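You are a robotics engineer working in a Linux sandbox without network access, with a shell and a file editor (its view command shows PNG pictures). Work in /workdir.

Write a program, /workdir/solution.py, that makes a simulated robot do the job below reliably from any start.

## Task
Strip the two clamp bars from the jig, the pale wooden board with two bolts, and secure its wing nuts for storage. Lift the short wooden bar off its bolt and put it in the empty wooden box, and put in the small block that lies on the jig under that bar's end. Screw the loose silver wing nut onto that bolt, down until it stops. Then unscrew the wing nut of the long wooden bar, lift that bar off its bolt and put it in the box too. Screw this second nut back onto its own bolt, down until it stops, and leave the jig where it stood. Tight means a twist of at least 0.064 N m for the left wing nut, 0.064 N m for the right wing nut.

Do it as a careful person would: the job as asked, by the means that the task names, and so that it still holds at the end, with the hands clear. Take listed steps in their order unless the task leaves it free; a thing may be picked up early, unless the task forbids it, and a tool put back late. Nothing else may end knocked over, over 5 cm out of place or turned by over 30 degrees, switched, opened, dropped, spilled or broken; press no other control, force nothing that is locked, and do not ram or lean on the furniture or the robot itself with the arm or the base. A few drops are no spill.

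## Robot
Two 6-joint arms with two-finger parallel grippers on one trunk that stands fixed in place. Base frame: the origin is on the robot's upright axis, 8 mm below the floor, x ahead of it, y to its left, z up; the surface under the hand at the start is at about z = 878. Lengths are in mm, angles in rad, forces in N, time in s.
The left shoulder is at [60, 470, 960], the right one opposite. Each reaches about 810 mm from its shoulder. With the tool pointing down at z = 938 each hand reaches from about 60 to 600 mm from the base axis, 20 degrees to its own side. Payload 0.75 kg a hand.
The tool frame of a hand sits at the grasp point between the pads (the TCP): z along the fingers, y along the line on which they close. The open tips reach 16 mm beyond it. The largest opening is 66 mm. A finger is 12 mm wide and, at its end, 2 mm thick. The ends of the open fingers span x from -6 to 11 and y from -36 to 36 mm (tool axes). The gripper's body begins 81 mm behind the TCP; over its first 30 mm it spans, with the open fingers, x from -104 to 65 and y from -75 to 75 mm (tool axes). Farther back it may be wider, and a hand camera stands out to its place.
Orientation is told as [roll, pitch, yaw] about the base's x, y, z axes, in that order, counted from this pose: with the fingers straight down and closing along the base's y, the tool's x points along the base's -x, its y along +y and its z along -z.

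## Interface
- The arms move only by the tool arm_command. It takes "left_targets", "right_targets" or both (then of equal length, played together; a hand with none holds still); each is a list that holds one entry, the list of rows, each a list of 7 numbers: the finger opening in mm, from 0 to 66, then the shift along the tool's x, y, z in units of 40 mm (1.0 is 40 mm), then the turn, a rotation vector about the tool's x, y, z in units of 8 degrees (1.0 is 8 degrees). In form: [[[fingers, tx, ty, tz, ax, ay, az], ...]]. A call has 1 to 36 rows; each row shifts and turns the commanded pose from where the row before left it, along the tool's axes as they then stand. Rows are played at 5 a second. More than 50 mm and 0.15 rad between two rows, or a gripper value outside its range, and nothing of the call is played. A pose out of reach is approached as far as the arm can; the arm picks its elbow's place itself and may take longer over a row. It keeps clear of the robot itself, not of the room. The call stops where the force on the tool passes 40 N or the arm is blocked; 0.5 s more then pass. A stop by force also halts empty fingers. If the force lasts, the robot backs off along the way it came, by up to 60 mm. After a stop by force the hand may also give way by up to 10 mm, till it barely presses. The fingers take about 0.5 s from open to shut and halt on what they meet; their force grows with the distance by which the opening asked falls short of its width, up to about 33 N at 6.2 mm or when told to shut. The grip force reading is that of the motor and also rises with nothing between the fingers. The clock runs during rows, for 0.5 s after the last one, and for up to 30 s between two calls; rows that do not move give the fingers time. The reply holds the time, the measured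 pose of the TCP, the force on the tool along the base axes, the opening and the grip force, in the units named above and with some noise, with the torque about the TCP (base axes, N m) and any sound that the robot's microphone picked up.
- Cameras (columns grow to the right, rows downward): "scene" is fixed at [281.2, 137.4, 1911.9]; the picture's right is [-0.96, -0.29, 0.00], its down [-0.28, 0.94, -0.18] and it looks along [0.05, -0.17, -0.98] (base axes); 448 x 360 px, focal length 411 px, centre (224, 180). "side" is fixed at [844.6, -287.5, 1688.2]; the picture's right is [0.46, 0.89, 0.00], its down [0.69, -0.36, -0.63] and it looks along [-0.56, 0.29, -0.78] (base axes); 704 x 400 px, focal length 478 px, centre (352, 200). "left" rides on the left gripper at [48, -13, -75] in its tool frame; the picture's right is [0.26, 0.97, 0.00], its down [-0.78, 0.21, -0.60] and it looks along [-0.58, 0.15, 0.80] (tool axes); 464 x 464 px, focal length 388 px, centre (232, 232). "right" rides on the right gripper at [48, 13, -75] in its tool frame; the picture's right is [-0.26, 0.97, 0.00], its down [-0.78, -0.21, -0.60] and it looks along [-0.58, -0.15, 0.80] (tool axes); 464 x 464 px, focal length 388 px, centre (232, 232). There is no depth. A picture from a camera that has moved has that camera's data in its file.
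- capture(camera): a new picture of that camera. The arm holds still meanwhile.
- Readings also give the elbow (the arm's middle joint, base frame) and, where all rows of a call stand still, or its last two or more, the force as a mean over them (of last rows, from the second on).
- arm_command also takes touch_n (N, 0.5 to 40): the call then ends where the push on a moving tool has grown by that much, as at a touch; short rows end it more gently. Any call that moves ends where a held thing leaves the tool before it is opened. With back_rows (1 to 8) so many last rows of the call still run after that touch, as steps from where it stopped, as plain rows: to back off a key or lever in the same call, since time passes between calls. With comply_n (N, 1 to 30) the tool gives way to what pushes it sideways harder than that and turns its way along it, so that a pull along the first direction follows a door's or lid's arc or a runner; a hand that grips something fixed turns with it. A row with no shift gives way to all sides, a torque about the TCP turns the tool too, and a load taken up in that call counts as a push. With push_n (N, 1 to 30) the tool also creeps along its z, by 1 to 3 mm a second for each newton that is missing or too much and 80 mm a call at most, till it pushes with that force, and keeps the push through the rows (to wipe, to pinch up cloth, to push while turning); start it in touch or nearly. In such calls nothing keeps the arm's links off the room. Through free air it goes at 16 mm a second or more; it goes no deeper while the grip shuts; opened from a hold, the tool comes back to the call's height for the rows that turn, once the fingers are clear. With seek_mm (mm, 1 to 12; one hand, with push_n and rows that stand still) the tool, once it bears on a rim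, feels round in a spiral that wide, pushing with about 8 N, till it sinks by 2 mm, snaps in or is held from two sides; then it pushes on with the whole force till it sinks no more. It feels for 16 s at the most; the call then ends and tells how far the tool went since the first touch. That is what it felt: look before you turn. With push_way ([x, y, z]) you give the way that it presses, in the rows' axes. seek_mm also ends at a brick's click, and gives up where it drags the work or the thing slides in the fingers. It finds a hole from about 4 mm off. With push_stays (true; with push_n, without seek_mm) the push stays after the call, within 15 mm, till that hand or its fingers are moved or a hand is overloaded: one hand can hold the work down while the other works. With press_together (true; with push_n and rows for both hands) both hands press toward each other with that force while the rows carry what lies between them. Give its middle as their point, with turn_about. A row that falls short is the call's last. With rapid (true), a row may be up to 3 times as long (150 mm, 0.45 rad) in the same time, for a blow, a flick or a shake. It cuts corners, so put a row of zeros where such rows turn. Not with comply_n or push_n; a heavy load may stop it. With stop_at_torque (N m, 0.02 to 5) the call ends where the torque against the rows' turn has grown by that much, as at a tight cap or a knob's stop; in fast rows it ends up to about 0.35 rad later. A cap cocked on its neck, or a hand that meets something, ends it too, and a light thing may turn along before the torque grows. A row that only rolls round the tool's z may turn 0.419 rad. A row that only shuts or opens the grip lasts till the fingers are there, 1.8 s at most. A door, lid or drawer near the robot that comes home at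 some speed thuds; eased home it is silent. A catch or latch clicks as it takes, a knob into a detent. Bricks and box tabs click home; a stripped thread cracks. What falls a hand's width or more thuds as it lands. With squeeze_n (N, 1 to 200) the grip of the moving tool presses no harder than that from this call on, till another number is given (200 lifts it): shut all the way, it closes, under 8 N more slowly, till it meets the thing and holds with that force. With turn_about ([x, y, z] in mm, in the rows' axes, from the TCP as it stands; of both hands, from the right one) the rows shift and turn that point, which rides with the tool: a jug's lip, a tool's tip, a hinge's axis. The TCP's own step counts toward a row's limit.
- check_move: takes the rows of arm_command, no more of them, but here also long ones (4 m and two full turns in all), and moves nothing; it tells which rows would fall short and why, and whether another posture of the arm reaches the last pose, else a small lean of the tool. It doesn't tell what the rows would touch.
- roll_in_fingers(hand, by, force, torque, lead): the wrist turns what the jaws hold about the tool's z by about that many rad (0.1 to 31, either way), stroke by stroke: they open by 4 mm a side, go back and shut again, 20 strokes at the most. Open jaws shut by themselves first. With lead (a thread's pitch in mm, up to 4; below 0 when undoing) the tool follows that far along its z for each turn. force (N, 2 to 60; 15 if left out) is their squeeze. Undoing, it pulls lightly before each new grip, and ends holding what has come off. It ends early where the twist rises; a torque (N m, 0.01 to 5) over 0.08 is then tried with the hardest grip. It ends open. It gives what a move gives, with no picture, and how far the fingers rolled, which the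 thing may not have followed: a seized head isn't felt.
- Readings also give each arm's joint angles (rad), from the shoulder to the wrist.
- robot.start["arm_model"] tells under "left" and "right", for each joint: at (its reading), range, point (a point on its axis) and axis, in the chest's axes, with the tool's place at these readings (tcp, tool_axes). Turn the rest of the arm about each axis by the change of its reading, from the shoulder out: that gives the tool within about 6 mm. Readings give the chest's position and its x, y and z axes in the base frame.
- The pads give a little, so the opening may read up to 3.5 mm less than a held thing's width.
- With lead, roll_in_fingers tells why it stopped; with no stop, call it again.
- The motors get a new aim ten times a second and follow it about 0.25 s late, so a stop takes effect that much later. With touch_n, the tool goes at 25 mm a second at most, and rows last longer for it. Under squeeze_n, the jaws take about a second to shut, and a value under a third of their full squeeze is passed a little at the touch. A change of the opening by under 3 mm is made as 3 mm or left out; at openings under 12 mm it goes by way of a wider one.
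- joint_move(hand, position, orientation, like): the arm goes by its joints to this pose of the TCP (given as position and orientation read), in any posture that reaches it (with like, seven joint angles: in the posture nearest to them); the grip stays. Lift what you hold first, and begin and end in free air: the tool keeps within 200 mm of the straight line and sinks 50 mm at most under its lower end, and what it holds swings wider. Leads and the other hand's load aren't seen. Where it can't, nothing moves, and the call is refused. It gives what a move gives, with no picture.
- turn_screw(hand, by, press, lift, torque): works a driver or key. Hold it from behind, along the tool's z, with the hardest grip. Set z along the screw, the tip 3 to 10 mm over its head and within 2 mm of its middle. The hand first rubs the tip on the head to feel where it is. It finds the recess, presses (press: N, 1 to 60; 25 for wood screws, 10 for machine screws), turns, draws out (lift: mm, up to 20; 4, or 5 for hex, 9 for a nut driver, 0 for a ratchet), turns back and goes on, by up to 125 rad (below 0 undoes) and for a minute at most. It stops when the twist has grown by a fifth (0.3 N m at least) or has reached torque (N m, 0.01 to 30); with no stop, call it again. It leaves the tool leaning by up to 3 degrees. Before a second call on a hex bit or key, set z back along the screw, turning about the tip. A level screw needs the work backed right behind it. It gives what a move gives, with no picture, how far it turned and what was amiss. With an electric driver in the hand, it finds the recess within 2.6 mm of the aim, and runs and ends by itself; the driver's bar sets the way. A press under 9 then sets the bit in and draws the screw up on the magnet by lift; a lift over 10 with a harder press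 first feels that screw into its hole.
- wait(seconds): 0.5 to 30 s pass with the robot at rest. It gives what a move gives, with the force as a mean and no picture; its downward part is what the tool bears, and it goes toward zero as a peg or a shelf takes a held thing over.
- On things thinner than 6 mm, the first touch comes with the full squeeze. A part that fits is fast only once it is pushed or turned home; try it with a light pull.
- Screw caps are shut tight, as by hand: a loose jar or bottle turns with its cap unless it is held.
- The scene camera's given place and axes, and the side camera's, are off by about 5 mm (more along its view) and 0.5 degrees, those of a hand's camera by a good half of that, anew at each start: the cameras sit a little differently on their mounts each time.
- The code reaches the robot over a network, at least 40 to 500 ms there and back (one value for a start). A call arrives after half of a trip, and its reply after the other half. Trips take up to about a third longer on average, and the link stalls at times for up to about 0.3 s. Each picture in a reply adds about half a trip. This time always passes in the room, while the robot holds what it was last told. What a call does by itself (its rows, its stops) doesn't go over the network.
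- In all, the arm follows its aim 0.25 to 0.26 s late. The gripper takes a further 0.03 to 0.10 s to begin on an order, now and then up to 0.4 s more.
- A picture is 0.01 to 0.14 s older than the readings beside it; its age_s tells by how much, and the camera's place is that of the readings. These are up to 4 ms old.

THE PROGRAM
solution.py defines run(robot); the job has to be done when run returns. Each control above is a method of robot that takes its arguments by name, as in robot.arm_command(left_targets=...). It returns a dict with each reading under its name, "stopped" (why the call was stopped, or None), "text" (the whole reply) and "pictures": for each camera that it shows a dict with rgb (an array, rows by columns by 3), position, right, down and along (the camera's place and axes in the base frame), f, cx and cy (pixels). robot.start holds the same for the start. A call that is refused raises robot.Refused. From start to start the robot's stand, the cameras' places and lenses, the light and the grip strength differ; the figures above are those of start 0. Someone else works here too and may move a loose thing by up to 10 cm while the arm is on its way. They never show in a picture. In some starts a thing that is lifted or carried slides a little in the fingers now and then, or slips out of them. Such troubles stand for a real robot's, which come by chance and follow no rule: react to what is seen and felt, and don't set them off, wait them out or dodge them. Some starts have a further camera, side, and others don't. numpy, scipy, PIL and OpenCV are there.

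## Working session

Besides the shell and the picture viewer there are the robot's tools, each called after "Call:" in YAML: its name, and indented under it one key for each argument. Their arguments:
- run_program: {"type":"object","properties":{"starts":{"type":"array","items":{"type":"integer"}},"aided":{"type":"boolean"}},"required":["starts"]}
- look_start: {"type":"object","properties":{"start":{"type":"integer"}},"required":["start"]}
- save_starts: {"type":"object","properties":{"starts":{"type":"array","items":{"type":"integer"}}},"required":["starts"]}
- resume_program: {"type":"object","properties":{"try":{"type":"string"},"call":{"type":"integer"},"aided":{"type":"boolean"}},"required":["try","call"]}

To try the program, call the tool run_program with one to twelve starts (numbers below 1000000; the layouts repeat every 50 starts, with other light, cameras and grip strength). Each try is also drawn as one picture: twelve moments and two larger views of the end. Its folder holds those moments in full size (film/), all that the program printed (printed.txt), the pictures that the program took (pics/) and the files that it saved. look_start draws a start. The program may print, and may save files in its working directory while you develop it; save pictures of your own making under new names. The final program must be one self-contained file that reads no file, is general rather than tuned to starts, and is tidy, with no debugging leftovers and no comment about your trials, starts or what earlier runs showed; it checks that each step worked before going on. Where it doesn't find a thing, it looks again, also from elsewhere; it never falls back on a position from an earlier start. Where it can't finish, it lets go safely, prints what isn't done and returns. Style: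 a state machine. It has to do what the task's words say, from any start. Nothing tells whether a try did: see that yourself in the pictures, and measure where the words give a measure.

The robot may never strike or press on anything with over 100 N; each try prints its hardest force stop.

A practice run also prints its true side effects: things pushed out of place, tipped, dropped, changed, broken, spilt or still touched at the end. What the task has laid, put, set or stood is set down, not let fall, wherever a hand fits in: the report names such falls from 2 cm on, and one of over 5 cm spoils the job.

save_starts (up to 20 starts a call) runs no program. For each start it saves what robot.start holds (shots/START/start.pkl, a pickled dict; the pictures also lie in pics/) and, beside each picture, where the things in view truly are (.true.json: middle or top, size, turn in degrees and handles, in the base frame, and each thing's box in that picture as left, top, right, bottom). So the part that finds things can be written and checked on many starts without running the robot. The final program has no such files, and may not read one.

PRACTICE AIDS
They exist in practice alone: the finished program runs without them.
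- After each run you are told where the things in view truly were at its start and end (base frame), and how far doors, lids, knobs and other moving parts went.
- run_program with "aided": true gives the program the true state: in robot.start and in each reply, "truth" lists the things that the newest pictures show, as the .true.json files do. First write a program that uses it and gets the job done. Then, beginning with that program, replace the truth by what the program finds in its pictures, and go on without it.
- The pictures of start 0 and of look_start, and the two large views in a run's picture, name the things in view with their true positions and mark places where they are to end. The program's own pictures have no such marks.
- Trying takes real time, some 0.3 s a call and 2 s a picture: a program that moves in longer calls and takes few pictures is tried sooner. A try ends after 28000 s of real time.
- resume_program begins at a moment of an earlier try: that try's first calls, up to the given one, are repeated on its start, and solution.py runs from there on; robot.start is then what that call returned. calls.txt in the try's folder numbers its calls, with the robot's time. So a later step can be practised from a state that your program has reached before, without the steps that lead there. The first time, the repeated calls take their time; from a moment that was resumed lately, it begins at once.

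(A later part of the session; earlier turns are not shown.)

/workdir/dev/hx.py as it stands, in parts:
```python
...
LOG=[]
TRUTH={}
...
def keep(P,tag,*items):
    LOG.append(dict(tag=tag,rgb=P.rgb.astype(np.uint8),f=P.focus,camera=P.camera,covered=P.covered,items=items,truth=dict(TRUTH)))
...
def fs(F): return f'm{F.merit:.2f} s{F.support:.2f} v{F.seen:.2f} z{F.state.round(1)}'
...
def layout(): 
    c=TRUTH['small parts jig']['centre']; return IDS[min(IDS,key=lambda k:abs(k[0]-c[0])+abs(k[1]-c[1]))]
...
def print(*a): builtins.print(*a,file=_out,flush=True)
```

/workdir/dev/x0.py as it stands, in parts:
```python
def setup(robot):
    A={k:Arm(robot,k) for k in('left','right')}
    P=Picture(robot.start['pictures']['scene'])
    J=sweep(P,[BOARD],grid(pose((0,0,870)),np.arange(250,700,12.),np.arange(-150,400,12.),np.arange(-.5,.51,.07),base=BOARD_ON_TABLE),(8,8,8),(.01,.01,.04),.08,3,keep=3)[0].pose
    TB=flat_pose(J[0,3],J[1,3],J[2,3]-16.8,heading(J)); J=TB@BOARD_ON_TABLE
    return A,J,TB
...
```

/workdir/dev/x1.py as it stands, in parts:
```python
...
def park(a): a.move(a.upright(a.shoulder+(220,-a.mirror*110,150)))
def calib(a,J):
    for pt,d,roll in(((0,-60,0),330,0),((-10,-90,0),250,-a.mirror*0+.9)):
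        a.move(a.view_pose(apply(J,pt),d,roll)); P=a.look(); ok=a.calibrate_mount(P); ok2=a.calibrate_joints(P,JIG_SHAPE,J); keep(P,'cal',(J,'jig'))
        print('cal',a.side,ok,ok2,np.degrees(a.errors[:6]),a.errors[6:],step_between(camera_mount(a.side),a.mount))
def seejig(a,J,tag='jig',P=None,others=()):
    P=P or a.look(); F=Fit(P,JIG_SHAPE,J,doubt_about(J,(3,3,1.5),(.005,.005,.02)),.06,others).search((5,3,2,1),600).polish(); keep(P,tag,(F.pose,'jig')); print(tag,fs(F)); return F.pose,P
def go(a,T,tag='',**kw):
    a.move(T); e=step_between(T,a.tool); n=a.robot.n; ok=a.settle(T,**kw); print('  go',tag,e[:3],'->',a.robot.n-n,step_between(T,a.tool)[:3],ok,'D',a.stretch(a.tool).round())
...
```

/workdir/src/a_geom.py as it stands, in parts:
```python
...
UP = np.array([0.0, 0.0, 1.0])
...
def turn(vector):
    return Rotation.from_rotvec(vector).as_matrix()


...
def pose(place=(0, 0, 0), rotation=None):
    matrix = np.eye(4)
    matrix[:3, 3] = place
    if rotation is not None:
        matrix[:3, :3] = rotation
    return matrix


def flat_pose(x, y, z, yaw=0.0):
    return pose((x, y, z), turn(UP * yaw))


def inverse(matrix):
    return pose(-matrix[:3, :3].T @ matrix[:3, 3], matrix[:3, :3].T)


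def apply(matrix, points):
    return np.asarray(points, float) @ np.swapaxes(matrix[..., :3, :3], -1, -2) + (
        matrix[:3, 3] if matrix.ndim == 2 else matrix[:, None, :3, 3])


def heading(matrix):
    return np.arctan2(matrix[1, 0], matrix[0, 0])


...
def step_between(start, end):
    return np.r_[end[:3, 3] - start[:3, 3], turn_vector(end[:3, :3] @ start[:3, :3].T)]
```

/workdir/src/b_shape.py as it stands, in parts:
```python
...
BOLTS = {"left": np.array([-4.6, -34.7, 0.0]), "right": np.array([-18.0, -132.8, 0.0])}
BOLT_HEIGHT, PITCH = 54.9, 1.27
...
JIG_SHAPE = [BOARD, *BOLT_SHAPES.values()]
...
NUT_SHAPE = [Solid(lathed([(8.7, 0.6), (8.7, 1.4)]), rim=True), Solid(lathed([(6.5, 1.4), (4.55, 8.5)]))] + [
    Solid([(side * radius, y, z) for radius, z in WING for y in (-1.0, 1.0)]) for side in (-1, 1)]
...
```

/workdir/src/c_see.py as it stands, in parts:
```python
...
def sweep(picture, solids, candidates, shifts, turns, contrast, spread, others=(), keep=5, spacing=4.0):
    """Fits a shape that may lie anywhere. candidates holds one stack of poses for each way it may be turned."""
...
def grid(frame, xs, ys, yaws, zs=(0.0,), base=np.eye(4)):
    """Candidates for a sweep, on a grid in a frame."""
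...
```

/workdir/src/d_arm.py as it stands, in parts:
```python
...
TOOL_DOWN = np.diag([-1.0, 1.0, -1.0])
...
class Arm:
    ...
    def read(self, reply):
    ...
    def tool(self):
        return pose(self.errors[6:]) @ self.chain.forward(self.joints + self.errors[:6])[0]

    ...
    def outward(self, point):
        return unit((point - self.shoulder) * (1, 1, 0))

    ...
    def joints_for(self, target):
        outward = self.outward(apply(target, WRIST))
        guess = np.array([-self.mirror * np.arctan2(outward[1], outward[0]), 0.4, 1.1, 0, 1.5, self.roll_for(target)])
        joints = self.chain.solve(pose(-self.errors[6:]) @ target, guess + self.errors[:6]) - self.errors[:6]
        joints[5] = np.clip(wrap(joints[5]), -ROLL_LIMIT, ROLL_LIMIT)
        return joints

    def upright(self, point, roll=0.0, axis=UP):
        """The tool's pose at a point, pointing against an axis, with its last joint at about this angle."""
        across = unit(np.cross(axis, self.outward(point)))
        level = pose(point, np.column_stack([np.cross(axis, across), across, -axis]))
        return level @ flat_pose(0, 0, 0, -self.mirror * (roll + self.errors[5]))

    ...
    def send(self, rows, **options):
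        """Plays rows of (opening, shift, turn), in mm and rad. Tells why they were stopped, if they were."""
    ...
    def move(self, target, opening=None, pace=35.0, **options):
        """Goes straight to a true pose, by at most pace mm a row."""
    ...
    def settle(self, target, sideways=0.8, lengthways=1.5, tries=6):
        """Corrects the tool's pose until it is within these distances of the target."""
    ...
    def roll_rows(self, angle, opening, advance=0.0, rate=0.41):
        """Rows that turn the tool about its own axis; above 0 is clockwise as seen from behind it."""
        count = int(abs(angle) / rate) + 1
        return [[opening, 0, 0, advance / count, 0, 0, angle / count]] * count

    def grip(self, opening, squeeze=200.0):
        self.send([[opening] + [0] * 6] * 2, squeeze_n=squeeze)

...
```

```bash
cd /workdir; cat > dev/x3.py <<'EOF'
def main(robot):
    A,J,TB=setup(robot); a=A['left']; s=layout()
    T=a.upright(np.array([380,150,1000.]),-1.5); a.move(T); a.settle(T); T0=a.reading.copy(); t0=[robot.t]
    def st(tag):
        print(tag,round(robot.t-t0[0],1),'pos',(a.reading-T0)[:3,3],'q',(a.joints*1000).round(),'op',a.opening,'F',a.force); t0[0]=robot.t
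    st('start')
    if s==3:
        for by in (1,3.14,-3.14,6.28,-6.28,15,-15):
            a.grip(30); t0[0]=robot.t
            try: a.read(robot.roll_in_fingers(hand='left',by=by,force=10))
            except Exception as e: print('EXC',e)
            st(f'rif {by}')
        for by in (6.28,-6.28):
            try: a.read(robot.roll_in_fingers(hand='left',by=by,force=10,lead=np.sign(by)*1.27))
            except Exception as e: print('EXC',e)
            st(f'rif lead {by}')
    if s==17:
        for i in range(12):
            G=T0@flat_pose(0,0,0,-np.pi*((i+1)%2)); q=list(a.reply['left_joint angles']); q[6]+=np.pi*(1 if i%2==0 else -1)
            try: a.read(robot.joint_move(hand='left',position=G[:3,3].tolist(),orientation=Rotation.from_matrix(G[:3,:3]@TOOL_DOWN).as_euler('xyz').tolist(),like=q))
            except Exception as e: print('EXC',e)
            st('jm')
            if i>=6: a.grip(20 if i%2 else 50); st('grip')
        for d in ((1,0,0),(2,0,0),(0,0,-2),(0,0,-6),(0,0,0),(100,0,0),(0,0,0)):
            G=pose(d)@T0; a.read(robot.joint_move(hand='left',position=G[:3,3].tolist(),orientation=Rotation.from_matrix(G[:3,:3]@TOOL_DOWN).as_euler('xyz').tolist(),like=list(a.reply['left_joint angles']))); st(f'jm {d}')
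    if s==30:
        for rate in (1.25,.8,.45):
            for i in range(4):
                try: a.send(a.roll_rows(-np.pi,40,rate=rate)+[[40]+[0]*6]+a.roll_rows(np.pi,40,rate=rate),rapid=True)
                except Exception as e: print('EXC',e); break
                st(f'rapid {rate}')
        for i in range(4): a.send([[40]+[0]*6]*20); st('zeros')
        for i in range(4): a.send(([[20]+[0]*6]*2+[[50]+[0]*6]*2)*3); st('grips')
    if s==46:
        for i in range(12):
            a.send(a.roll_rows(-np.pi*(1 if i%2==0 else -1),40)); st('half')
        for i in range(8):
            a.send(a.roll_rows(-np.pi,40)+a.roll_rows(np.pi,40)); st('both')
        for i in range(8):
            a.send(a.roll_rows(-.4,40)); st('row')
EOF
mk(){ cat src/a_geom.py src/b_shape.py src/c_see.py src/d_arm.py dev/hx.py dev/x0.py "$@" > solution.py; }; mk dev/x3.py
cat > mkx.sh <<'EOF'
#!/bin/bash
cd /workdir; cat src/a_geom.py src/b_shape.py src/c_see.py src/d_arm.py dev/hx.py dev/x0.py "$@" > solution.py
EOF
chmod +x mkx.sh
```

```text
(no output)
```

Call:
run_program:
  starts: [3,17,30,46]
  aided: true

```text
start 3: the program ran to its end; ended at 48 s after 20 calls; force stops 0; side effects: none; picture: runs/012_start3/film.png
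truly, at the start (base frame, mm): short hold-down bar middle [323.0, 41.0, 897.0], turned -31.0 degrees; kit box top [361.0, -155.0, 868.0], turned -90.0 degrees; heel block middle [337.0, 15.0, 886.0], turned -60.0 degrees; small parts jig middle [339.0, 175.0, 897.0], turned -90.0 degrees; long hold-down bar middle [331.0, 143.0, 885.0], turned -36.0 degrees; left wing nut middle [333.0, 140.0, 913.0], turned -90.0 degrees; kit box middle [361.0, -155.0, 893.0], turned -90.0 degrees; right wing nut middle [231.0, -55.0, 871.0], turned -90.0 degrees; pine offcut middle [505.0, -226.0, 870.0], turned -125.0 degrees; pine offcut middle [511.0, -271.0, 870.0], turned -9.0 degrees; pine offcut middle [502.0, -316.0, 870.0], turned -133.0 degrees
truly, at the end (base frame, mm): short hold-down bar middle [323.0, 41.0, 897.0], turned -31.0 degrees; kit box top [361.0, -155.0, 868.0], turned -90.0 degrees; heel block middle [337.0, 15.0, 886.0], turned -60.0 degrees; small parts jig middle [339.0, 175.0, 897.0], turned -90.0 degrees; long hold-down bar middle [331.0, 143.0, 885.0], turned -36.0 degrees; left wing nut middle [333.0, 140.0, 913.0], turned -90.0 degrees; kit box middle [361.0, -155.0, 893.0], turned -90.0 degrees; right wing nut middle [231.0, -55.0, 871.0], turned -90.0 degrees; table insert middle [662.0, 24.0, 858.0], turned -90.0 degrees; pine offcut middle [505.0, -226.0, 870.0], turned -125.0 degrees; pine offcut middle [511.0, -271.0, 870.0], turned -9.0 degrees; pine offcut middle [502.0, -316.0, 870.0], turned -133.0 degrees; shortest gable log middle [761.0, 24.0, 873.0], turned -90.0 degrees

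start 17: the program ran to its end; ended at 61 s after 28 calls; force stops 0; side effects: none; picture: runs/012_start17/film.png
truly, at the start (base frame, mm): short hold-down bar middle [389.0, 96.0, 909.0], turned -24.0 degrees; kit box top [451.0, -94.0, 880.0], turned -83.0 degrees; heel block middle [406.0, 72.0, 898.0], turned -53.0 degrees; small parts jig middle [388.0, 231.0, 910.0], turned -83.0 degrees; long hold-down bar middle [385.0, 198.0, 897.0], turned -29.0 degrees; left wing nut middle [387.0, 196.0, 926.0], turned -83.0 degrees; right wing nut middle [310.0, -10.0, 883.0], turned -83.0 degrees; kit box middle [451.0, -94.0, 905.0], turned -83.0 degrees; sanding block middle [641.0, -413.0, 890.0], turned -75.0 degrees
truly, at the end (base frame, mm): short hold-down bar middle [389.0, 96.0, 909.0], turned -24.0 degrees; kit box top [451.0, -94.0, 880.0], turned -83.0 degrees; heel block middle [406.0, 72.0, 898.0], turned -53.0 degrees; small parts jig middle [388.0, 231.0, 910.0], turned -83.0 degrees; long hold-down bar middle [385.0, 198.0, 897.0], turned -29.0 degrees; left wing nut middle [387.0, 196.0, 926.0], turned -83.0 degrees; right wing nut middle [310.0, -10.0, 883.0], turned -83.0 degrees; kit box middle [451.0, -94.0, 905.0], turned -83.0 degrees; table insert middle [727.0, 121.0, 870.0], turned -83.0 degrees; pine offcut middle [600.0, -144.0, 885.0], turned -118.0 degrees; pine offcut middle [614.0, -193.0, 885.0], turned -2.0 degrees; sanding block middle [641.0, -413.0, 890.0], turned -75.0 degrees

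start 30: the program ran to its end; ended at 59 s after 18 calls; force stops 0; side effects: none; picture: runs/012_start30/film.png
truly, at the start (base frame, mm): short hold-down bar middle [387.0, 101.0, 904.0], turned -25.0 degrees; kit box top [448.0, -90.0, 875.0], turned -84.0 degrees; heel block middle [404.0, 77.0, 894.0], turned -53.0 degrees; small parts jig middle [388.0, 236.0, 905.0], turned -84.0 degrees; long hold-down bar middle [384.0, 203.0, 892.0], turned -30.0 degrees; left wing nut middle [386.0, 201.0, 921.0], turned -84.0 degrees; right wing nut middle [307.0, -5.0, 878.0], turned -84.0 degrees; kit box middle [448.0, -90.0, 900.0], turned -84.0 degrees; pine offcut middle [599.0, -143.0, 878.0], turned -119.0 degrees; pine offcut middle [610.0, -187.0, 878.0], turned -2.0 degrees; pine offcut middle [606.0, -233.0, 878.0], turned -127.0 degrees
truly, at the end (base frame, mm): short hold-down bar middle [387.0, 101.0, 904.0], turned -25.0 degrees; kit box top [448.0, -90.0, 875.0], turned -84.0 degrees; heel block middle [404.0, 77.0, 894.0], turned -53.0 degrees; small parts jig middle [388.0, 236.0, 905.0], turned -84.0 degrees; long hold-down bar middle [384.0, 203.0, 892.0], turned -30.0 degrees; left wing nut middle [386.0, 201.0, 921.0], turned -84.0 degrees; right wing nut middle [307.0, -5.0, 878.0], turned -84.0 degrees; kit box middle [448.0, -90.0, 900.0], turned -84.0 degrees; table insert middle [726.0, 123.0, 865.0], turned -84.0 degrees; pine offcut middle [599.0, -143.0, 878.0], turned -119.0 degrees; pine offcut middle [610.0, -187.0, 878.0], turned -2.0 degrees; pine offcut middle [606.0, -233.0, 878.0], turned -127.0 degrees

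start 46: the program ran to its end; ended at 71 s after 31 calls; force stops 0; side effects: none; picture: runs/012_start46/film.png
truly, at the start (base frame, mm): short hold-down bar middle [385.0, 97.0, 902.0], turned -26.0 degrees; kit box top [443.0, -95.0, 873.0], turned -84.0 degrees; heel block middle [402.0, 73.0, 891.0], turned -54.0 degrees; small parts jig middle [388.0, 232.0, 902.0], turned -84.0 degrees; long hold-down bar middle [384.0, 199.0, 890.0], turned -31.0 degrees; right wing nut middle [304.0, -8.0, 876.0], turned -84.0 degrees; left wing nut middle [386.0, 197.0, 918.0], turned -84.0 degrees; kit box middle [443.0, -95.0, 898.0], turned -84.0 degrees; pine offcut middle [593.0, -150.0, 875.0], turned -119.0 degrees; pine offcut middle [604.0, -194.0, 875.0], turned -3.0 degrees; pine offcut middle [600.0, -240.0, 875.0], turned -128.0 degrees
truly, at the end (base frame, mm): short hold-down bar middle [385.0, 97.0, 902.0], turned -26.0 degrees; kit box top [443.0, -95.0, 873.0], turned -84.0 degrees; heel block middle [402.0, 73.0, 891.0], turned -54.0 degrees; small parts jig middle [388.0, 232.0, 902.0], turned -84.0 degrees; long hold-down bar middle [384.0, 199.0, 890.0], turned -31.0 degrees; left wing nut middle [386.0, 197.0, 918.0], turned -84.0 degrees; right wing nut middle [304.0, -8.0, 876.0], turned -84.0 degrees; kit box middle [443.0, -95.0, 898.0], turned -84.0 degrees; table insert middle [724.0, 114.0, 863.0], turned -84.0 degrees; pine offcut middle [593.0, -150.0, 875.0], turned -119.0 degrees; pine offcut middle [604.0, -194.0, 875.0], turned -3.0 degrees; pine offcut middle [600.0, -240.0, 875.0], turned -128.0 degrees
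```

```bash
cd /workdir; for s in 3 17 30 46; do echo "== $s"; cut -c1-300 runs/012_start$s/out.txt; done
```

```text
== 3
start 0.0 pos [0. 0. 0.] q [  784.   344.  1301.    -3.  1515. -1504.] op 65.9 F [-12.7  13.3  -6.9]
  ! 6 13.9 ['fingers rolled: 0.0', 'strokes: 0', 'stopped: the jaws are shut, and hold nothing']
rif 1 3.7 pos [-1.  -0.7  1.3] q [  787.   345.  1295.    -1.  1522. -1502.] op 0.0 F [-13.3  13.3  -7.2]
  ! 8 18.9 ['fingers rolled: 0.0', 'strokes: 0', 'stopped: the jaws are shut, and hold nothing']
rif 3.14 3.7 pos [-0.9 -0.9  1.5] q [  787.   346.  1293.    -1.  1524. -1502.] op 0.0 F [-11.7  10.7  -4.8]
  ! 10 23.9 ['fingers rolled: 0.0', 'strokes: 0', 'stopped: the jaws are shut, and hold nothing']
rif -3.14 3.7 pos [-0.9 -0.9  1.5] q [  787.   346.  1293.    -1.  1524. -1502.] op 0.3 F [-9.9 11.5 -4.5]
  ! 12 28.9 ['fingers rolled: 0.0', 'strokes: 0', 'stopped: the jaws are shut, and hold nothing']
rif 6.28 3.7 pos [-0.9 -0.9  1.5] q [  787.   346.  1293.    -1.  1524. -1502.] op 0.0 F [-10.6  11.3  -4.1]
  ! 14 33.9 ['fingers rolled: 0.0', 'strokes: 0', 'stopped: the jaws are shut, and hold nothing']
rif -6.28 3.7 pos [-0.9 -0.9  1.5] q [  787.   346.  1293.    -1.  1524. -1502.] op 0.0 F [-11.6  11.   -4.5]
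  ! 16 38.9 ['fingers rolled: 0.0', 'strokes: 0', 'stopped: the jaws are shut, and hold nothing']
rif 15 3.7 pos [-0.9 -0.9  1.5] q [  787.   346.  1293.    -1.  1524. -1502.] op 0.6 F [-10.5  12.5  -5. ]
  ! 18 43.9 ['fingers rolled: 0.0', 'strokes: 0', 'stopped: the jaws are shut, and hold nothing']
rif -15 3.7 pos [-0.9 -0.9  1.5] q [  787.   346.  1293.    -1.  1524. -1502.] op 0.0 F [-10.5  10.7  -3.9]
  ! 19 46.1 ['fingers rolled: 0.0', 'strokes: 0', 'stopped: the jaws are shut, and hold nothing']
rif lead 6.28 2.2 pos [-0.9 -0.9  1.5] q [  787.   346.  1293.    -1.  1524. -1502.] op 0.0 F [-11.6  11.7  -4.1]
  ! 20 48.3 ['fingers rolled: 0.0', 'strokes: 0', 'stopped: the jaws are shut, and hold nothing']
rif lead -6.28 2.2 pos [-0.9 -0.9  1.5] q [  787.   346.  1293.    -1.  1524. -1502.] op 0.0 F [-10.9  11.7  -4.6]
== 17
start 0.0 pos [0. 0. 0.] q [  785.   341.  1304.     0.  1512. -1504.] op 66.1 F [-12.3  13.1  -6.3]
jm 3.2 pos [-0.6  0.2 -3.4] q [ 785.  348. 1306.    2. 1514. 1631.] op 66.1 F [-3.   2.7  3.1]
jm 3.2 pos [-0.5  0.2 -3.4] q [  785.   347.  1306.     1.  1514. -1499.] op 66.1 F [-1.9  1.8  4.3]
jm 3.1 pos [-0.7 -0.2 -4.1] q [ 785.  350. 1304.    2. 1515. 1633.] op 66.1 F [-5.7  6.2 -1.2]
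jm 3.2 pos [-0.4  0.1 -4.1] q [  786.   350.  1305.    -1.  1515. -1496.] op 66.1 F [-5.   4.   0.6]
jm 3.2 pos [-0.9 -0.2 -4.8] q [ 786.  351. 1305.    3. 1515. 1633.] op 66.1 F [-8.7  9.1 -3.8]
jm 3.1 pos [-0.5  0.2 -5. ] q [  786.   350.  1307.    -1.  1513. -1496.] op 66.1 F [-7.2  7.4 -3.2]
jm 3.2 pos [-0.6  0.2 -5.1] q [ 785.  351. 1306.    1. 1514. 1632.] op 66.1 F [-8.7  8.3 -2.8]
grip 1.3 pos [-0.4  0.  -5.1] q [ 785.  351. 1307.    1. 1512. 1638.] op 50.2 F [ 5.  -3.7  5.5]
jm 3.2 pos [-0.6  0.1 -5.1] q [  785.   351.  1306.     1.  1514. -1502.] op 50.2 F [-7.3  6.4 -2.5]
grip 1.3 pos [-0.3  0.3 -5.3] q [  784.   350.  1309.     1.  1511. -1503.] op 20.1 F [ 3.4 -3.6  5.8]
jm 3.1 pos [-0.6  0.6 -5.3] q [ 784.  350. 1308.    2. 1513. 1628.] op 20.1 F [-7.3  6.5 -3.2]
grip 1.3 pos [-0.3  0.4 -5.3] q [ 785.  350. 1308.    1. 1511. 1636.] op 50.2 F [ 4.5 -4.   7. ]
jm 3.2 pos [-0.4  0.7 -5.3] q [  785.   349.  1310.    -1.  1512. -1497.] op 50.2 F [-7.   7.2 -1.7]
grip 1.3 pos [-0.2  0.8 -5.3] q [  784.   350.  1308.     0.  1513. -1501.] op 20.1 F [ 5.1 -4.7  6.4]
jm 3.1 pos [-0.5  0.6 -5.3] q [ 785.  350. 1308.    1. 1513. 1631.] op 20.1 F [-8.4  7.9 -3. ]
grip 1.3 pos [-0.7  0.8 -5.3] q [ 785.  351. 1307.   -0. 1516. 1637.] op 50.2 F [-8.2  8.5 -3. ]
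jm 3.2 pos [-1.1  1.  -5.8] q [  785.   350.  1311.    -1.  1514. -1499.] op 50.2 F [-3.6  2.8  1. ]
grip 1.2 pos [-0.9  1.2 -5.8] q [  785.   350.  1310.    -2.  1515. -1502.] op 20.1 F [-4.8  5.  -1. ]
jm (1, 0, 0) 0.9 pos [-0.9  1.2 -5.8] q [  785.   350.  1310.    -2.  1515. -1502.] op 20.1 F [-5.4  4.7 -0.6]
jm (2, 0, 0) 0.9 pos [-0.9  1.2 -5.8] q [  785.   350.  1310.    -2.  1515. -1504.] op 20.1 F [-11.3  12.5  -4. ]
jm (0, 0, -2) 0.9 pos [-0.5  0.7 -5.5] q [  785.   350.  1309.    -2.  1513. -1503.] op 20.1 F [ 0.7 -0.4  4. ]
jm (0, 0, -6) 0.9 pos [-0.1  0.2 -8.5] q [  785.   350.  1320.    -1.  1497. -1503.] op 20.1 F [ 2.  -1.5  6.4]
jm (0, 0, 0) 0.8 pos [-0.9  1.1 -8.5] q [  785.   350.  1320.    -2.  1503. -1503.] op 20.1 F [-8.6  8.8 -4.5]
jm (100, 0, 0) 1.6 pos [97.9 -0.9 -6.7] q [  656.   681.   762.    -5.  1728. -1635.] op 20.1 F [-22.   14.6  -8.8]
jm (0, 0, 0) 1.5 pos [  1.5   0.3 -19.1] q [  783.   384.  1303.    -2.  1516. -1506.] op 20.1 F [ 15.8 -14.1   3.3]
== 30
start 0.0 pos [0. 0. 0.] q [  784.   345.  1299.     2.  1515. -1501.] op 66.0 F [-5.4  3.8  1.3]
EXC row 1 steps farther than a row can; nothing moved
EXC row 1 steps farther than a row can; nothing moved
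rapid 0.45 3.9 pos [0.8 1.1 0.1] q [  783.   344.  1299.    -1.  1515. -1480.] op 40.1 F [ 2.  -1.1  4.3]
rapid 0.45 3.6 pos [ 0.6  0.9 -0.4] q [  783.   346.  1299.     1.  1516. -1478.] op 40.1 F [-9.1  9.2 -3.9]
rapid 0.45 3.7 pos [ 0.6  0.9 -0.4] q [  783.   346.  1299.     1.  1516. -1478.] op 40.1 F [-5.4  5.9 -0.9]
rapid 0.45 3.6 pos [ 0.8  1.3 -0.6] q [  783.   347.  1298.    -1.  1518. -1478.] op 40.1 F [-5.   6.6  0.4]
zeros 4.7 pos [ 0.6  1.1 -0.6] q [  782.   347.  1298.     1.  1518. -1494.] op 40.1 F [-5.4  4.6 -0.1]
zeros 4.6 pos [ 0.6  1.1 -0.6] q [  782.   347.  1298.     1.  1518. -1494.] op 40.1 F [-5.1  4.6  0.2]
zeros 4.6 pos [ 0.6  1.1 -0.6] q [  782.   347.  1298.     1.  1518. -1494.] op 40.1 F [-6.6  4.2 -0.3]
zeros 4.7 pos [ 0.6  1.1 -0.6] q [  782.   347.  1298.     1.  1518. -1494.] op 40.1 F [-5.6  3.7  0.9]
grips 4.2 pos [ 0.5  1.1 -0.6] q [  783.   347.  1298.     1.  1518. -1494.] op 49.9 F [-7.3  6.3 -0.6]
grips 4.3 pos [ 0.5  1.1 -0.6] q [  783.   347.  1298.     1.  1518. -1494.] op 49.9 F [-6.9  7.4 -1.3]
grips 4.2 pos [ 0.5  1.1 -0.6] q [  783.   347.  1298.     1.  1518. -1494.] op 49.9 F [-7.4  6.8 -0.7]
grips 4.2 pos [ 0.5  1.1 -0.6] q [  783.   347.  1298.     1.  1518. -1494.] op 49.9 F [-6.6  6.4 -2.2]
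== 46
start 0.0 pos [0. 0. 0.] q [  788.   344.  1302.    -4.  1514. -1505.] op 66.0 F [-10.9  11.5  -6.3]
half 2.3 pos [0.3 0.  0.3] q [ 787.  345. 1300.   -2. 1515. 1631.] op 40.0 F [-8.4  9.  -2.3]
half 2.3 pos [ 0.3 -0.7  0.5] q [  787.   346.  1297.     1.  1517. -1499.] op 40.0 F [-9.5  7.6 -3. ]
half 2.2 pos [ 0.8 -0.2  0.5] q [ 786.  346. 1298.   -2. 1516. 1627.] op 40.0 F [-2.   2.6  2.3]
half 2.2 pos [ 0.6 -0.5  0.6] q [  787.   346.  1297.    -1.  1516. -1492.] op 40.0 F [-10.3   9.6  -3.9]
half 2.1 pos [ 0.8 -0.5  0.4] q [ 787.  346. 1298.   -2. 1514. 1626.] op 40.0 F [-3.6  3.7  1.4]
half 2.2 pos [ 0.5 -0.5  0.4] q [  787.   346.  1298.    -1.  1515. -1488.] op 40.0 F [-3.7  3.8  0.4]
half 2.2 pos [ 1.  -0.6  0.4] q [ 786.  346. 1297.   -1. 1515. 1625.] op 40.0 F [-1.1  0.7  1.8]
half 2.1 pos [ 0.5 -0.8  0.4] q [  786.   346.  1298.     1.  1514. -1491.] op 40.0 F [-2.6  3.3  1.6]
half 2.2 pos [ 0.8 -0.5  0.4] q [ 787.  346. 1298.   -1. 1514. 1627.] op 40.0 F [ 0.8 -0.1  2.4]
half 2.2 pos [ 0.9 -1.4  0.6] q [  787.   345.  1298.     0.  1510. -1492.] op 40.0 F [-7.9  7.8 -2.9]
half 2.1 pos [ 0.7 -1.1  0.6] q [ 786.  347. 1295.    2. 1515. 1626.] op 40.0 F [ 0.8 -1.3  2.5]
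half 2.2 pos [ 0.7 -0.9  0.6] q [  787.   346.  1297.    -1.  1514. -1490.] op 40.0 F [-4.6  5.5 -0.3]
both 3.7 pos [ 0.9 -1.1  0.6] q [  787.   346.  1297.    -2.  1513. -1490.] op 40.0 F [ 0.  -1.4  3.9]
both 3.9 pos [ 0.8 -1.2  0.6] q [  787.   346.  1297.     0.  1513. -1494.] op 40.0 F [ 2.3 -1.7  4.1]
both 3.8 pos [ 0.4 -0.7 -0.6] q [  787.   346.  1300.    -1.  1512. -1492.] op 40.0 F [-9.8  8.4 -3.3]
both 3.8 pos [ 0.4 -0.8 -0.6] q [  787.   346.  1300.     1.  1512. -1495.] op 40.0 F [-8.8  7.5 -3.2]
both 3.8 pos [ 1.1 -0.8  0.3] q [  786.   347.  1296.    -1.  1515. -1490.] op 40.0 F [-3.7  2.4  1.3]
both 3.8 pos [ 1.3 -1.3  0.4] q [  786.   347.  1295.     0.  1513. -1496.] op 40.0 F [ 2.6 -3.3  4.3]
both 3.9 pos [ 0.8 -1.   0.2] q [  786.   347.  1297.     0.  1514. -1500.] op 40.0 F [-4.8  5.3 -1.2]
both 3.8 pos [ 1.3 -1.2  0.6] q [  786.   347.  1295.     0.  1514. -1493.] op 40.0 F [-7.4  6.7 -3. ]
row 0.9 pos [ 1.4 -1.3  0.6] q [  786.   347.  1295.     0.  1513. -1111.] op 40.0 F [-6.5  5.8 -1.5]
row 0.8 pos [ 1.2 -0.8  0.6] q [ 786.  347. 1295.   -1. 1515. -711.] op 40.0 F [-10.1   9.9  -3.1]
row 0.8 pos [ 1.4 -0.8  0.6] q [ 786.  347. 1295.   -1. 1515. -318.] op 40.0 F [-7.9  7.6 -3.2]
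row 0.9 pos [ 1.6 -1.1  0.6] q [ 786.  347. 1294.   -1. 1514.   89.] op 40.0 F [-3.7  3.2  0.5]
row 0.8 pos [ 1.3 -1.4  0.8] q [ 786.  346. 1297.    2. 1511.  483.] op 40.0 F [ 2.6 -2.5  4.9]
row 0.8 pos [ 1.  -1.   0.8] q [ 785.  347. 1295.    3. 1515.  880.] op 40.0 F [-4.   6.3 -2.4]
row 0.8 pos [ 1.1 -0.9  0.8] q [ 785.  347. 1295.    2. 1515. 1283.] op 40.0 F [-8.6  8.4 -2.9]
row 0.7 pos [ 1.2 -0.9  0.8] q [ 786.  346. 1296.    0. 1514. 1682.] op 40.0 F [-8.4  8.5 -2.6]
```

```bash
cd /workdir; cat > dev/x4.py <<'EOF'
def seenut(a,J,side,h,hr,others=()):
    J,P=seejig(a,J,others=[(J@pose(BOLTS[side]+UP*h),NUT_SHAPE[:2])]+list(others)); LOG.pop()
    B=J@pose(BOLTS[side]); F=sweep(P,NUT_SHAPE,grid(B,[0],[0],np.arange(0,np.pi,.1),np.arange(h-hr,h+hr+.1,1.)),(.5,.5,1),(.004,.004,.06),.05,2,[(J,JIG_SHAPE[1:])],keep=2,spacing=3)[0]
    keep(P,'nut',(J,'jig'),(F.pose,'nut')); N=inverse(B)@F.pose; print('nut',fs(F),N[:3,3],round(np.degrees(heading(N))%180)); return J,N[2,3],heading(N)
def main(robot):
    A,J,TB=setup(robot); a=A['left']; park(A['right']); calib(a,J); s=layout(); J0=J
    lean,sq={3:(0,8),17:(0,200),30:(0,4),46:(5,8),27:(9,8),11:(13,8)}[s]
    def at(h,roll):
        tips=max(h-13,12+2.5+22*np.sin(np.radians(lean)))
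        T=a.upright(apply(J0,BOLTS['left']+UP*(tips+16)),roll,J0[:3,2]); p=apply(J0,BOLTS['left']+UP*(h+7))
        return pose(p,turn(np.cross(a.outward(p),UP)*np.radians(lean)))@pose(-p)@T
    go(a,a.upright(apply(J0,BOLTS['left']+UP*90),0,J0[:3,2]),'above',sideways=2,lengthways=4); J,h,ph=seenut(a,J,'left',27,6); J0=J
    def st(tag):
        n=apply(inverse(J0),apply(a.tool,(0,0,16)))-BOLTS['left']; N,Q=TRUTH['left wing nut'],TRUTH['small parts jig']
        print(tag,robot.n,robot.t,'tips',n.round(1),'h',round(h,1),'q6',a.joints[5].round(2),'tw',a.twist.round(2),'op',a.opening,N['centre'],N['yaw'],Q['centre'],Q['yaw'],Q['tilt'])
    def drive(sign,n):
        nonlocal h,J,ph
        for i in range(n):
            T=at(h,0)@flat_pose(0,0,0,-sign*2.7); n0=robot.n
            if i==0: a.move(T,50)
            a.settle(T,1.5,5 if h>28 else 1.5,3)
            a.grip(0,sq); op=a.opening
            a.send(a.roll_rows(sign*5.4,0)); h-=sign*PITCH*5.4/2/np.pi; op2=a.opening; tw=a.twist
            a.send([[46]+[0]*6]+a.roll_rows(a.joints[5]-a.joints_for(T)[5],46)); st(f'stroke {robot.n-n0} {op} {op2} {tw:.2f}')
        J,h2,ph=seenut(a,J,'left',h,4); print('pred',h,'seen',h2,'jig moved',step_between(J0,J)); h=h2
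    drive(-1,10); drive(1,12); drive(1,int((h-12-1.5)/1.09))
    T=at(h,0)@flat_pose(0,0,0,-2.7)
    for i in range(4):
        a.grip(0,15); y0=TRUTH['small parts jig']['yaw']
        for k in range(6):
            stop=a.send(a.roll_rows(.9,0,rate=.06),stop_at_torque=.1); st('tight')
            stop=stop or abs(TRUTH['small parts jig']['yaw']-y0)>8
            if stop: break
        if stop: break
        a.send([[46]+[0]*6]+a.roll_rows(a.joints[5]-a.joints_for(T)[5],46))
    for i in range(5):
        a.send(a.roll_rows(.04,0)+[[0]+[0]*6]*3); st('more')
    a.grip(46); st('open'); J,h,ph=seenut(a,J,'left',12,3); a.move(a.tool@pose((0,0,-60)))
EOF
./mkx.sh dev/x4.py
```

```text
(no output)
```

Call:
run_program:
  starts: [3,17,30,46,27,11]
  aided: true

```text
start 3: the program ran to its end; ended at 372 s after 144 calls; force stops 0; side effects: hold down was dragged, not carried; hold down was dragged, not carried; picture: runs/013_start3/film.png
truly, at the start (base frame, mm): short hold-down bar middle [323.0, 41.0, 897.0], turned -31.0 degrees; kit box top [361.0, -155.0, 868.0], turned -90.0 degrees; heel block middle [337.0, 15.0, 886.0], turned -60.0 degrees; small parts jig middle [339.0, 175.0, 897.0], turned -90.0 degrees; long hold-down bar middle [331.0, 143.0, 885.0], turned -36.0 degrees; left wing nut middle [333.0, 140.0, 913.0], turned -90.0 degrees; kit box middle [361.0, -155.0, 893.0], turned -90.0 degrees; right wing nut middle [231.0, -55.0, 871.0], turned -90.0 degrees; pine offcut middle [505.0, -226.0, 870.0], turned -125.0 degrees; pine offcut middle [511.0, -271.0, 870.0], turned -9.0 degrees; pine offcut middle [502.0, -316.0, 870.0], turned -133.0 degrees
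truly, at the end (base frame, mm): short hold-down bar middle [365.0, 80.0, 897.0], turned -26.0 degrees; kit box top [361.0, -155.0, 868.0], turned -90.0 degrees; heel block middle [382.0, 55.0, 886.0], turned -54.0 degrees; small parts jig middle [367.0, 214.0, 897.0], turned -84.0 degrees; long hold-down bar middle [363.0, 181.0, 885.0], turned -29.0 degrees; left wing nut middle [365.0, 179.0, 913.0], turned -106.0 degrees; right wing nut middle [231.0, -55.0, 871.0], turned -90.0 degrees; kit box middle [361.0, -155.0, 893.0], turned -90.0 degrees; pine offcut middle [502.0, -316.0, 870.0], turned -133.0 degrees; pine offcut middle [511.0, -271.0, 870.0], turned -9.0 degrees; sanding block middle [510.0, -496.0, 878.0], turned -82.0 degrees; pine offcut middle [505.0, -226.0, 870.0], turned -125.0 degrees; table insert middle [662.0, 24.0, 858.0], turned -90.0 degrees

start 17: the program ran to its end; ended at 559 s after 203 calls; force stops 0; side effects: jig was pushed out of place; hold down was dragged, not carried; picture: runs/013_start17/film.png
truly, at the start (base frame, mm): short hold-down bar middle [389.0, 96.0, 909.0], turned -24.0 degrees; kit box top [451.0, -94.0, 880.0], turned -83.0 degrees; heel block middle [406.0, 72.0, 898.0], turned -53.0 degrees; small parts jig middle [388.0, 231.0, 910.0], turned -83.0 degrees; long hold-down bar middle [385.0, 198.0, 897.0], turned -29.0 degrees; left wing nut middle [387.0, 196.0, 926.0], turned -83.0 degrees; right wing nut middle [310.0, -10.0, 883.0], turned -83.0 degrees; kit box middle [451.0, -94.0, 905.0], turned -83.0 degrees; sanding block middle [641.0, -413.0, 890.0], turned -75.0 degrees
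truly, at the end (base frame, mm): short hold-down bar middle [338.0, 169.0, 908.0], turned -72.0 degrees; kit box top [452.0, -106.0, 880.0], turned -81.0 degrees; heel block middle [332.0, 135.0, 898.0], turned -100.0 degrees; small parts jig middle [432.0, 266.0, 910.0], turned -127.0 degrees; long hold-down bar middle [407.0, 245.0, 897.0], turned -61.0 degrees; left wing nut middle [406.0, 242.0, 930.0], turned 58.0 degrees; right wing nut middle [310.0, -10.0, 883.0], turned -83.0 degrees; kit box middle [452.0, -106.0, 905.0], turned -81.0 degrees; table insert middle [727.0, 121.0, 870.0], turned -83.0 degrees; pine offcut middle [600.0, -144.0, 885.0], turned -118.0 degrees; pine offcut middle [611.0, -236.0, 882.0], turned -126.0 degrees; sanding block middle [641.0, -413.0, 890.0], turned -75.0 degrees; pine offcut middle [614.0, -193.0, 885.0], turned -2.0 degrees

start 30: the program ran to its end; ended at 222 s after 112 calls; force stops 0; side effects: none; picture: runs/013_start30/film.png
truly, at the start (base frame, mm): short hold-down bar middle [387.0, 101.0, 904.0], turned -25.0 degrees; kit box top [448.0, -90.0, 875.0], turned -84.0 degrees; heel block middle [404.0, 77.0, 894.0], turned -53.0 degrees; small parts jig middle [388.0, 236.0, 905.0], turned -84.0 degrees; long hold-down bar middle [384.0, 203.0, 892.0], turned -30.0 degrees; left wing nut middle [386.0, 201.0, 921.0], turned -84.0 degrees; right wing nut middle [307.0, -5.0, 878.0], turned -84.0 degrees; kit box middle [448.0, -90.0, 900.0], turned -84.0 degrees; pine offcut middle [599.0, -143.0, 878.0], turned -119.0 degrees; pine offcut middle [610.0, -187.0, 878.0], turned -2.0 degrees; pine offcut middle [606.0, -233.0, 878.0], turned -127.0 degrees
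truly, at the end (base frame, mm): short hold-down bar middle [392.0, 101.0, 904.0], turned -23.0 degrees; kit box top [448.0, -90.0, 875.0], turned -84.0 degrees; heel block middle [410.0, 78.0, 894.0], turned -51.0 degrees; small parts jig middle [387.0, 236.0, 905.0], turned -81.0 degrees; long hold-down bar middle [384.0, 202.0, 892.0], turned -28.0 degrees; left wing nut middle [387.0, 201.0, 921.0], turned -89.0 degrees; right wing nut middle [307.0, -5.0, 878.0], turned -84.0 degrees; kit box middle [448.0, -90.0, 900.0], turned -84.0 degrees; table insert middle [726.0, 123.0, 865.0], turned -84.0 degrees; pine offcut middle [599.0, -143.0, 878.0], turned -119.0 degrees; sanding block middle [635.0, -411.0, 885.0], turned -76.0 degrees; pine offcut middle [606.0, -233.0, 878.0], turned -127.0 degrees; pine offcut middle [610.0, -187.0, 878.0], turned -2.0 degrees

start 46: the program ran to its end; ended at 220 s after 119 calls; force stops 0; side effects: hold down was dragged, not carried; picture: runs/013_start46/film.png
truly, at the start (base frame, mm): short hold-down bar middle [385.0, 97.0, 902.0], turned -26.0 degrees; kit box top [443.0, -95.0, 873.0], turned -84.0 degrees; heel block middle [402.0, 73.0, 891.0], turned -54.0 degrees; small parts jig middle [388.0, 232.0, 902.0], turned -84.0 degrees; long hold-down bar middle [384.0, 199.0, 890.0], turned -31.0 degrees; right wing nut middle [304.0, -8.0, 876.0], turned -84.0 degrees; left wing nut middle [386.0, 197.0, 918.0], turned -84.0 degrees; kit box middle [443.0, -95.0, 898.0], turned -84.0 degrees; pine offcut middle [593.0, -150.0, 875.0], turned -119.0 degrees; pine offcut middle [604.0, -194.0, 875.0], turned -3.0 degrees; pine offcut middle [600.0, -240.0, 875.0], turned -128.0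 degrees
truly, at the end (base frame, mm): short hold-down bar middle [362.0, 106.0, 902.0], turned -44.0 degrees; kit box top [443.0, -95.0, 873.0], turned -84.0 degrees; heel block middle [370.0, 78.0, 891.0], turned -72.0 degrees; small parts jig middle [406.0, 233.0, 902.0], turned -102.0 degrees; long hold-down bar middle [391.0, 204.0, 890.0], turned -49.0 degrees; left wing nut middle [393.0, 201.0, 918.0], turned -108.0 degrees; right wing nut middle [304.0, -8.0, 876.0], turned -84.0 degrees; kit box middle [443.0, -95.0, 898.0], turned -84.0 degrees; table insert middle [724.0, 114.0, 863.0], turned -84.0 degrees; pine offcut middle [593.0, -150.0, 875.0], turned -119.0 degrees; pine offcut middle [600.0, -240.0, 875.0], turned -128.0 degrees; sanding block middle [626.0, -418.0, 883.0], turned -76.0 degrees; pine offcut middle [604.0, -194.0, 875.0], turned -3.0 degrees

start 27: the program ran to its end; ended at 643 s after 201 calls; force stops 0; side effects: jig was pushed out of place; hold down was dragged, not carried; hold down was dragged, not carried; picture: runs/013_start27/film.png
truly, at the start (base frame, mm): short hold-down bar middle [344.0, 1.0, 898.0], turned -33.0 degrees; kit box top [376.0, -196.0, 869.0], turned -92.0 degrees; heel block middle [357.0, -25.0, 888.0], turned -62.0 degrees; small parts jig middle [363.0, 135.0, 899.0], turned -92.0 degrees; long hold-down bar middle [355.0, 103.0, 886.0], turned -38.0 degrees; left wing nut middle [356.0, 100.0, 915.0], turned -92.0 degrees; right wing nut middle [249.0, -92.0, 872.0], turned -92.0 degrees; kit box middle [376.0, -196.0, 894.0], turned -92.0 degrees; pine offcut middle [518.0, -270.0, 872.0], turned -127.0 degrees; pine offcut middle [523.0, -315.0, 872.0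], turned -11.0 degrees; pine offcut middle [511.0, -358.0, 874.0], turned -135.0 degrees
truly, at the end (base frame, mm): short hold-down bar middle [303.0, 52.0, 898.0], turned -36.0 degrees; kit box top [376.0, -196.0, 869.0], turned -92.0 degrees; heel block middle [315.0, 25.0, 888.0], turned -64.0 degrees; small parts jig middle [327.0, 185.0, 899.0], turned -93.0 degrees; long hold-down bar middle [317.0, 152.0, 886.0], turned -11.0 degrees; left wing nut middle [319.0, 151.0, 915.0], turned -96.0 degrees; right wing nut middle [249.0, -92.0, 872.0], turned -92.0 degrees; kit box middle [376.0, -196.0, 894.0], turned -92.0 degrees; pine offcut middle [511.0, -358.0, 874.0], turned -135.0 degrees; pine offcut middle [523.0, -315.0, 872.0], turned -11.0 degrees; pine offcut middle [518.0, -270.0, 872.0], turned -127.0 degrees; sanding block middle [516.0, -540.0, 879.0], turned -84.0 degrees; table insert middle [682.0, -25.0, 859.0], turned -92.0 degrees

start 11: the program ran to its end; ended at 464 s after 178 calls; force stops 0; side effects: jig was pushed out of place; hold down was dragged, not carried; hold down was dragged, not carried; picture: runs/013_start11/film.png
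truly, at the start (base frame, mm): short hold-down bar middle [366.0, -13.0, 897.0], turned -29.0 degrees; kit box top [411.0, -208.0, 868.0], turned -88.0 degrees; heel block middle [381.0, -39.0, 886.0], turned -58.0 degrees; small parts jig middle [378.0, 121.0, 898.0], turned -88.0 degrees; long hold-down bar middle [371.0, 89.0, 885.0], turned -34.0 degrees; left wing nut middle [373.0, 86.0, 914.0], turned -88.0 degrees; right wing nut middle [278.0, -112.0, 871.0], turned -88.0 degrees; kit box middle [411.0, -208.0, 893.0], turned -88.0 degrees; pine offcut middle [558.0, -274.0, 870.0], turned -123.0 degrees; pine offcut middle [565.0, -318.0, 870.0], turned -7.0 degrees; pine offcut middle [558.0, -364.0, 870.0], turned -132.0 degrees
truly, at the end (base frame, mm): short hold-down bar middle [269.0, 31.0, 897.0], turned -110.0 degrees; kit box top [411.0, -208.0, 868.0], turned -88.0 degrees; heel block middle [247.0, 12.0, 886.0], turned -138.0 degrees; small parts jig middle [403.0, 44.0, 898.0], turned -168.0 degrees; long hold-down bar middle [370.0, 45.0, 885.0], turned -113.0 degrees; left wing nut middle [368.0, 42.0, 914.0], turned -173.0 degrees; right wing nut middle [278.0, -112.0, 871.0], turned -88.0 degrees; kit box middle [411.0, -208.0, 893.0], turned -88.0 degrees; pine offcut middle [558.0, -364.0, 870.0], turned -132.0 degrees; pine offcut middle [565.0, -318.0, 870.0], turned -7.0 degrees; pine offcut middle [558.0, -274.0, 870.0], turned -123.0 degrees; table insert middle [706.0, -19.0, 858.0], turned -88.0 degrees; sanding block middle [572.0, -543.0, 878.0], turned -80.0 degrees
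```

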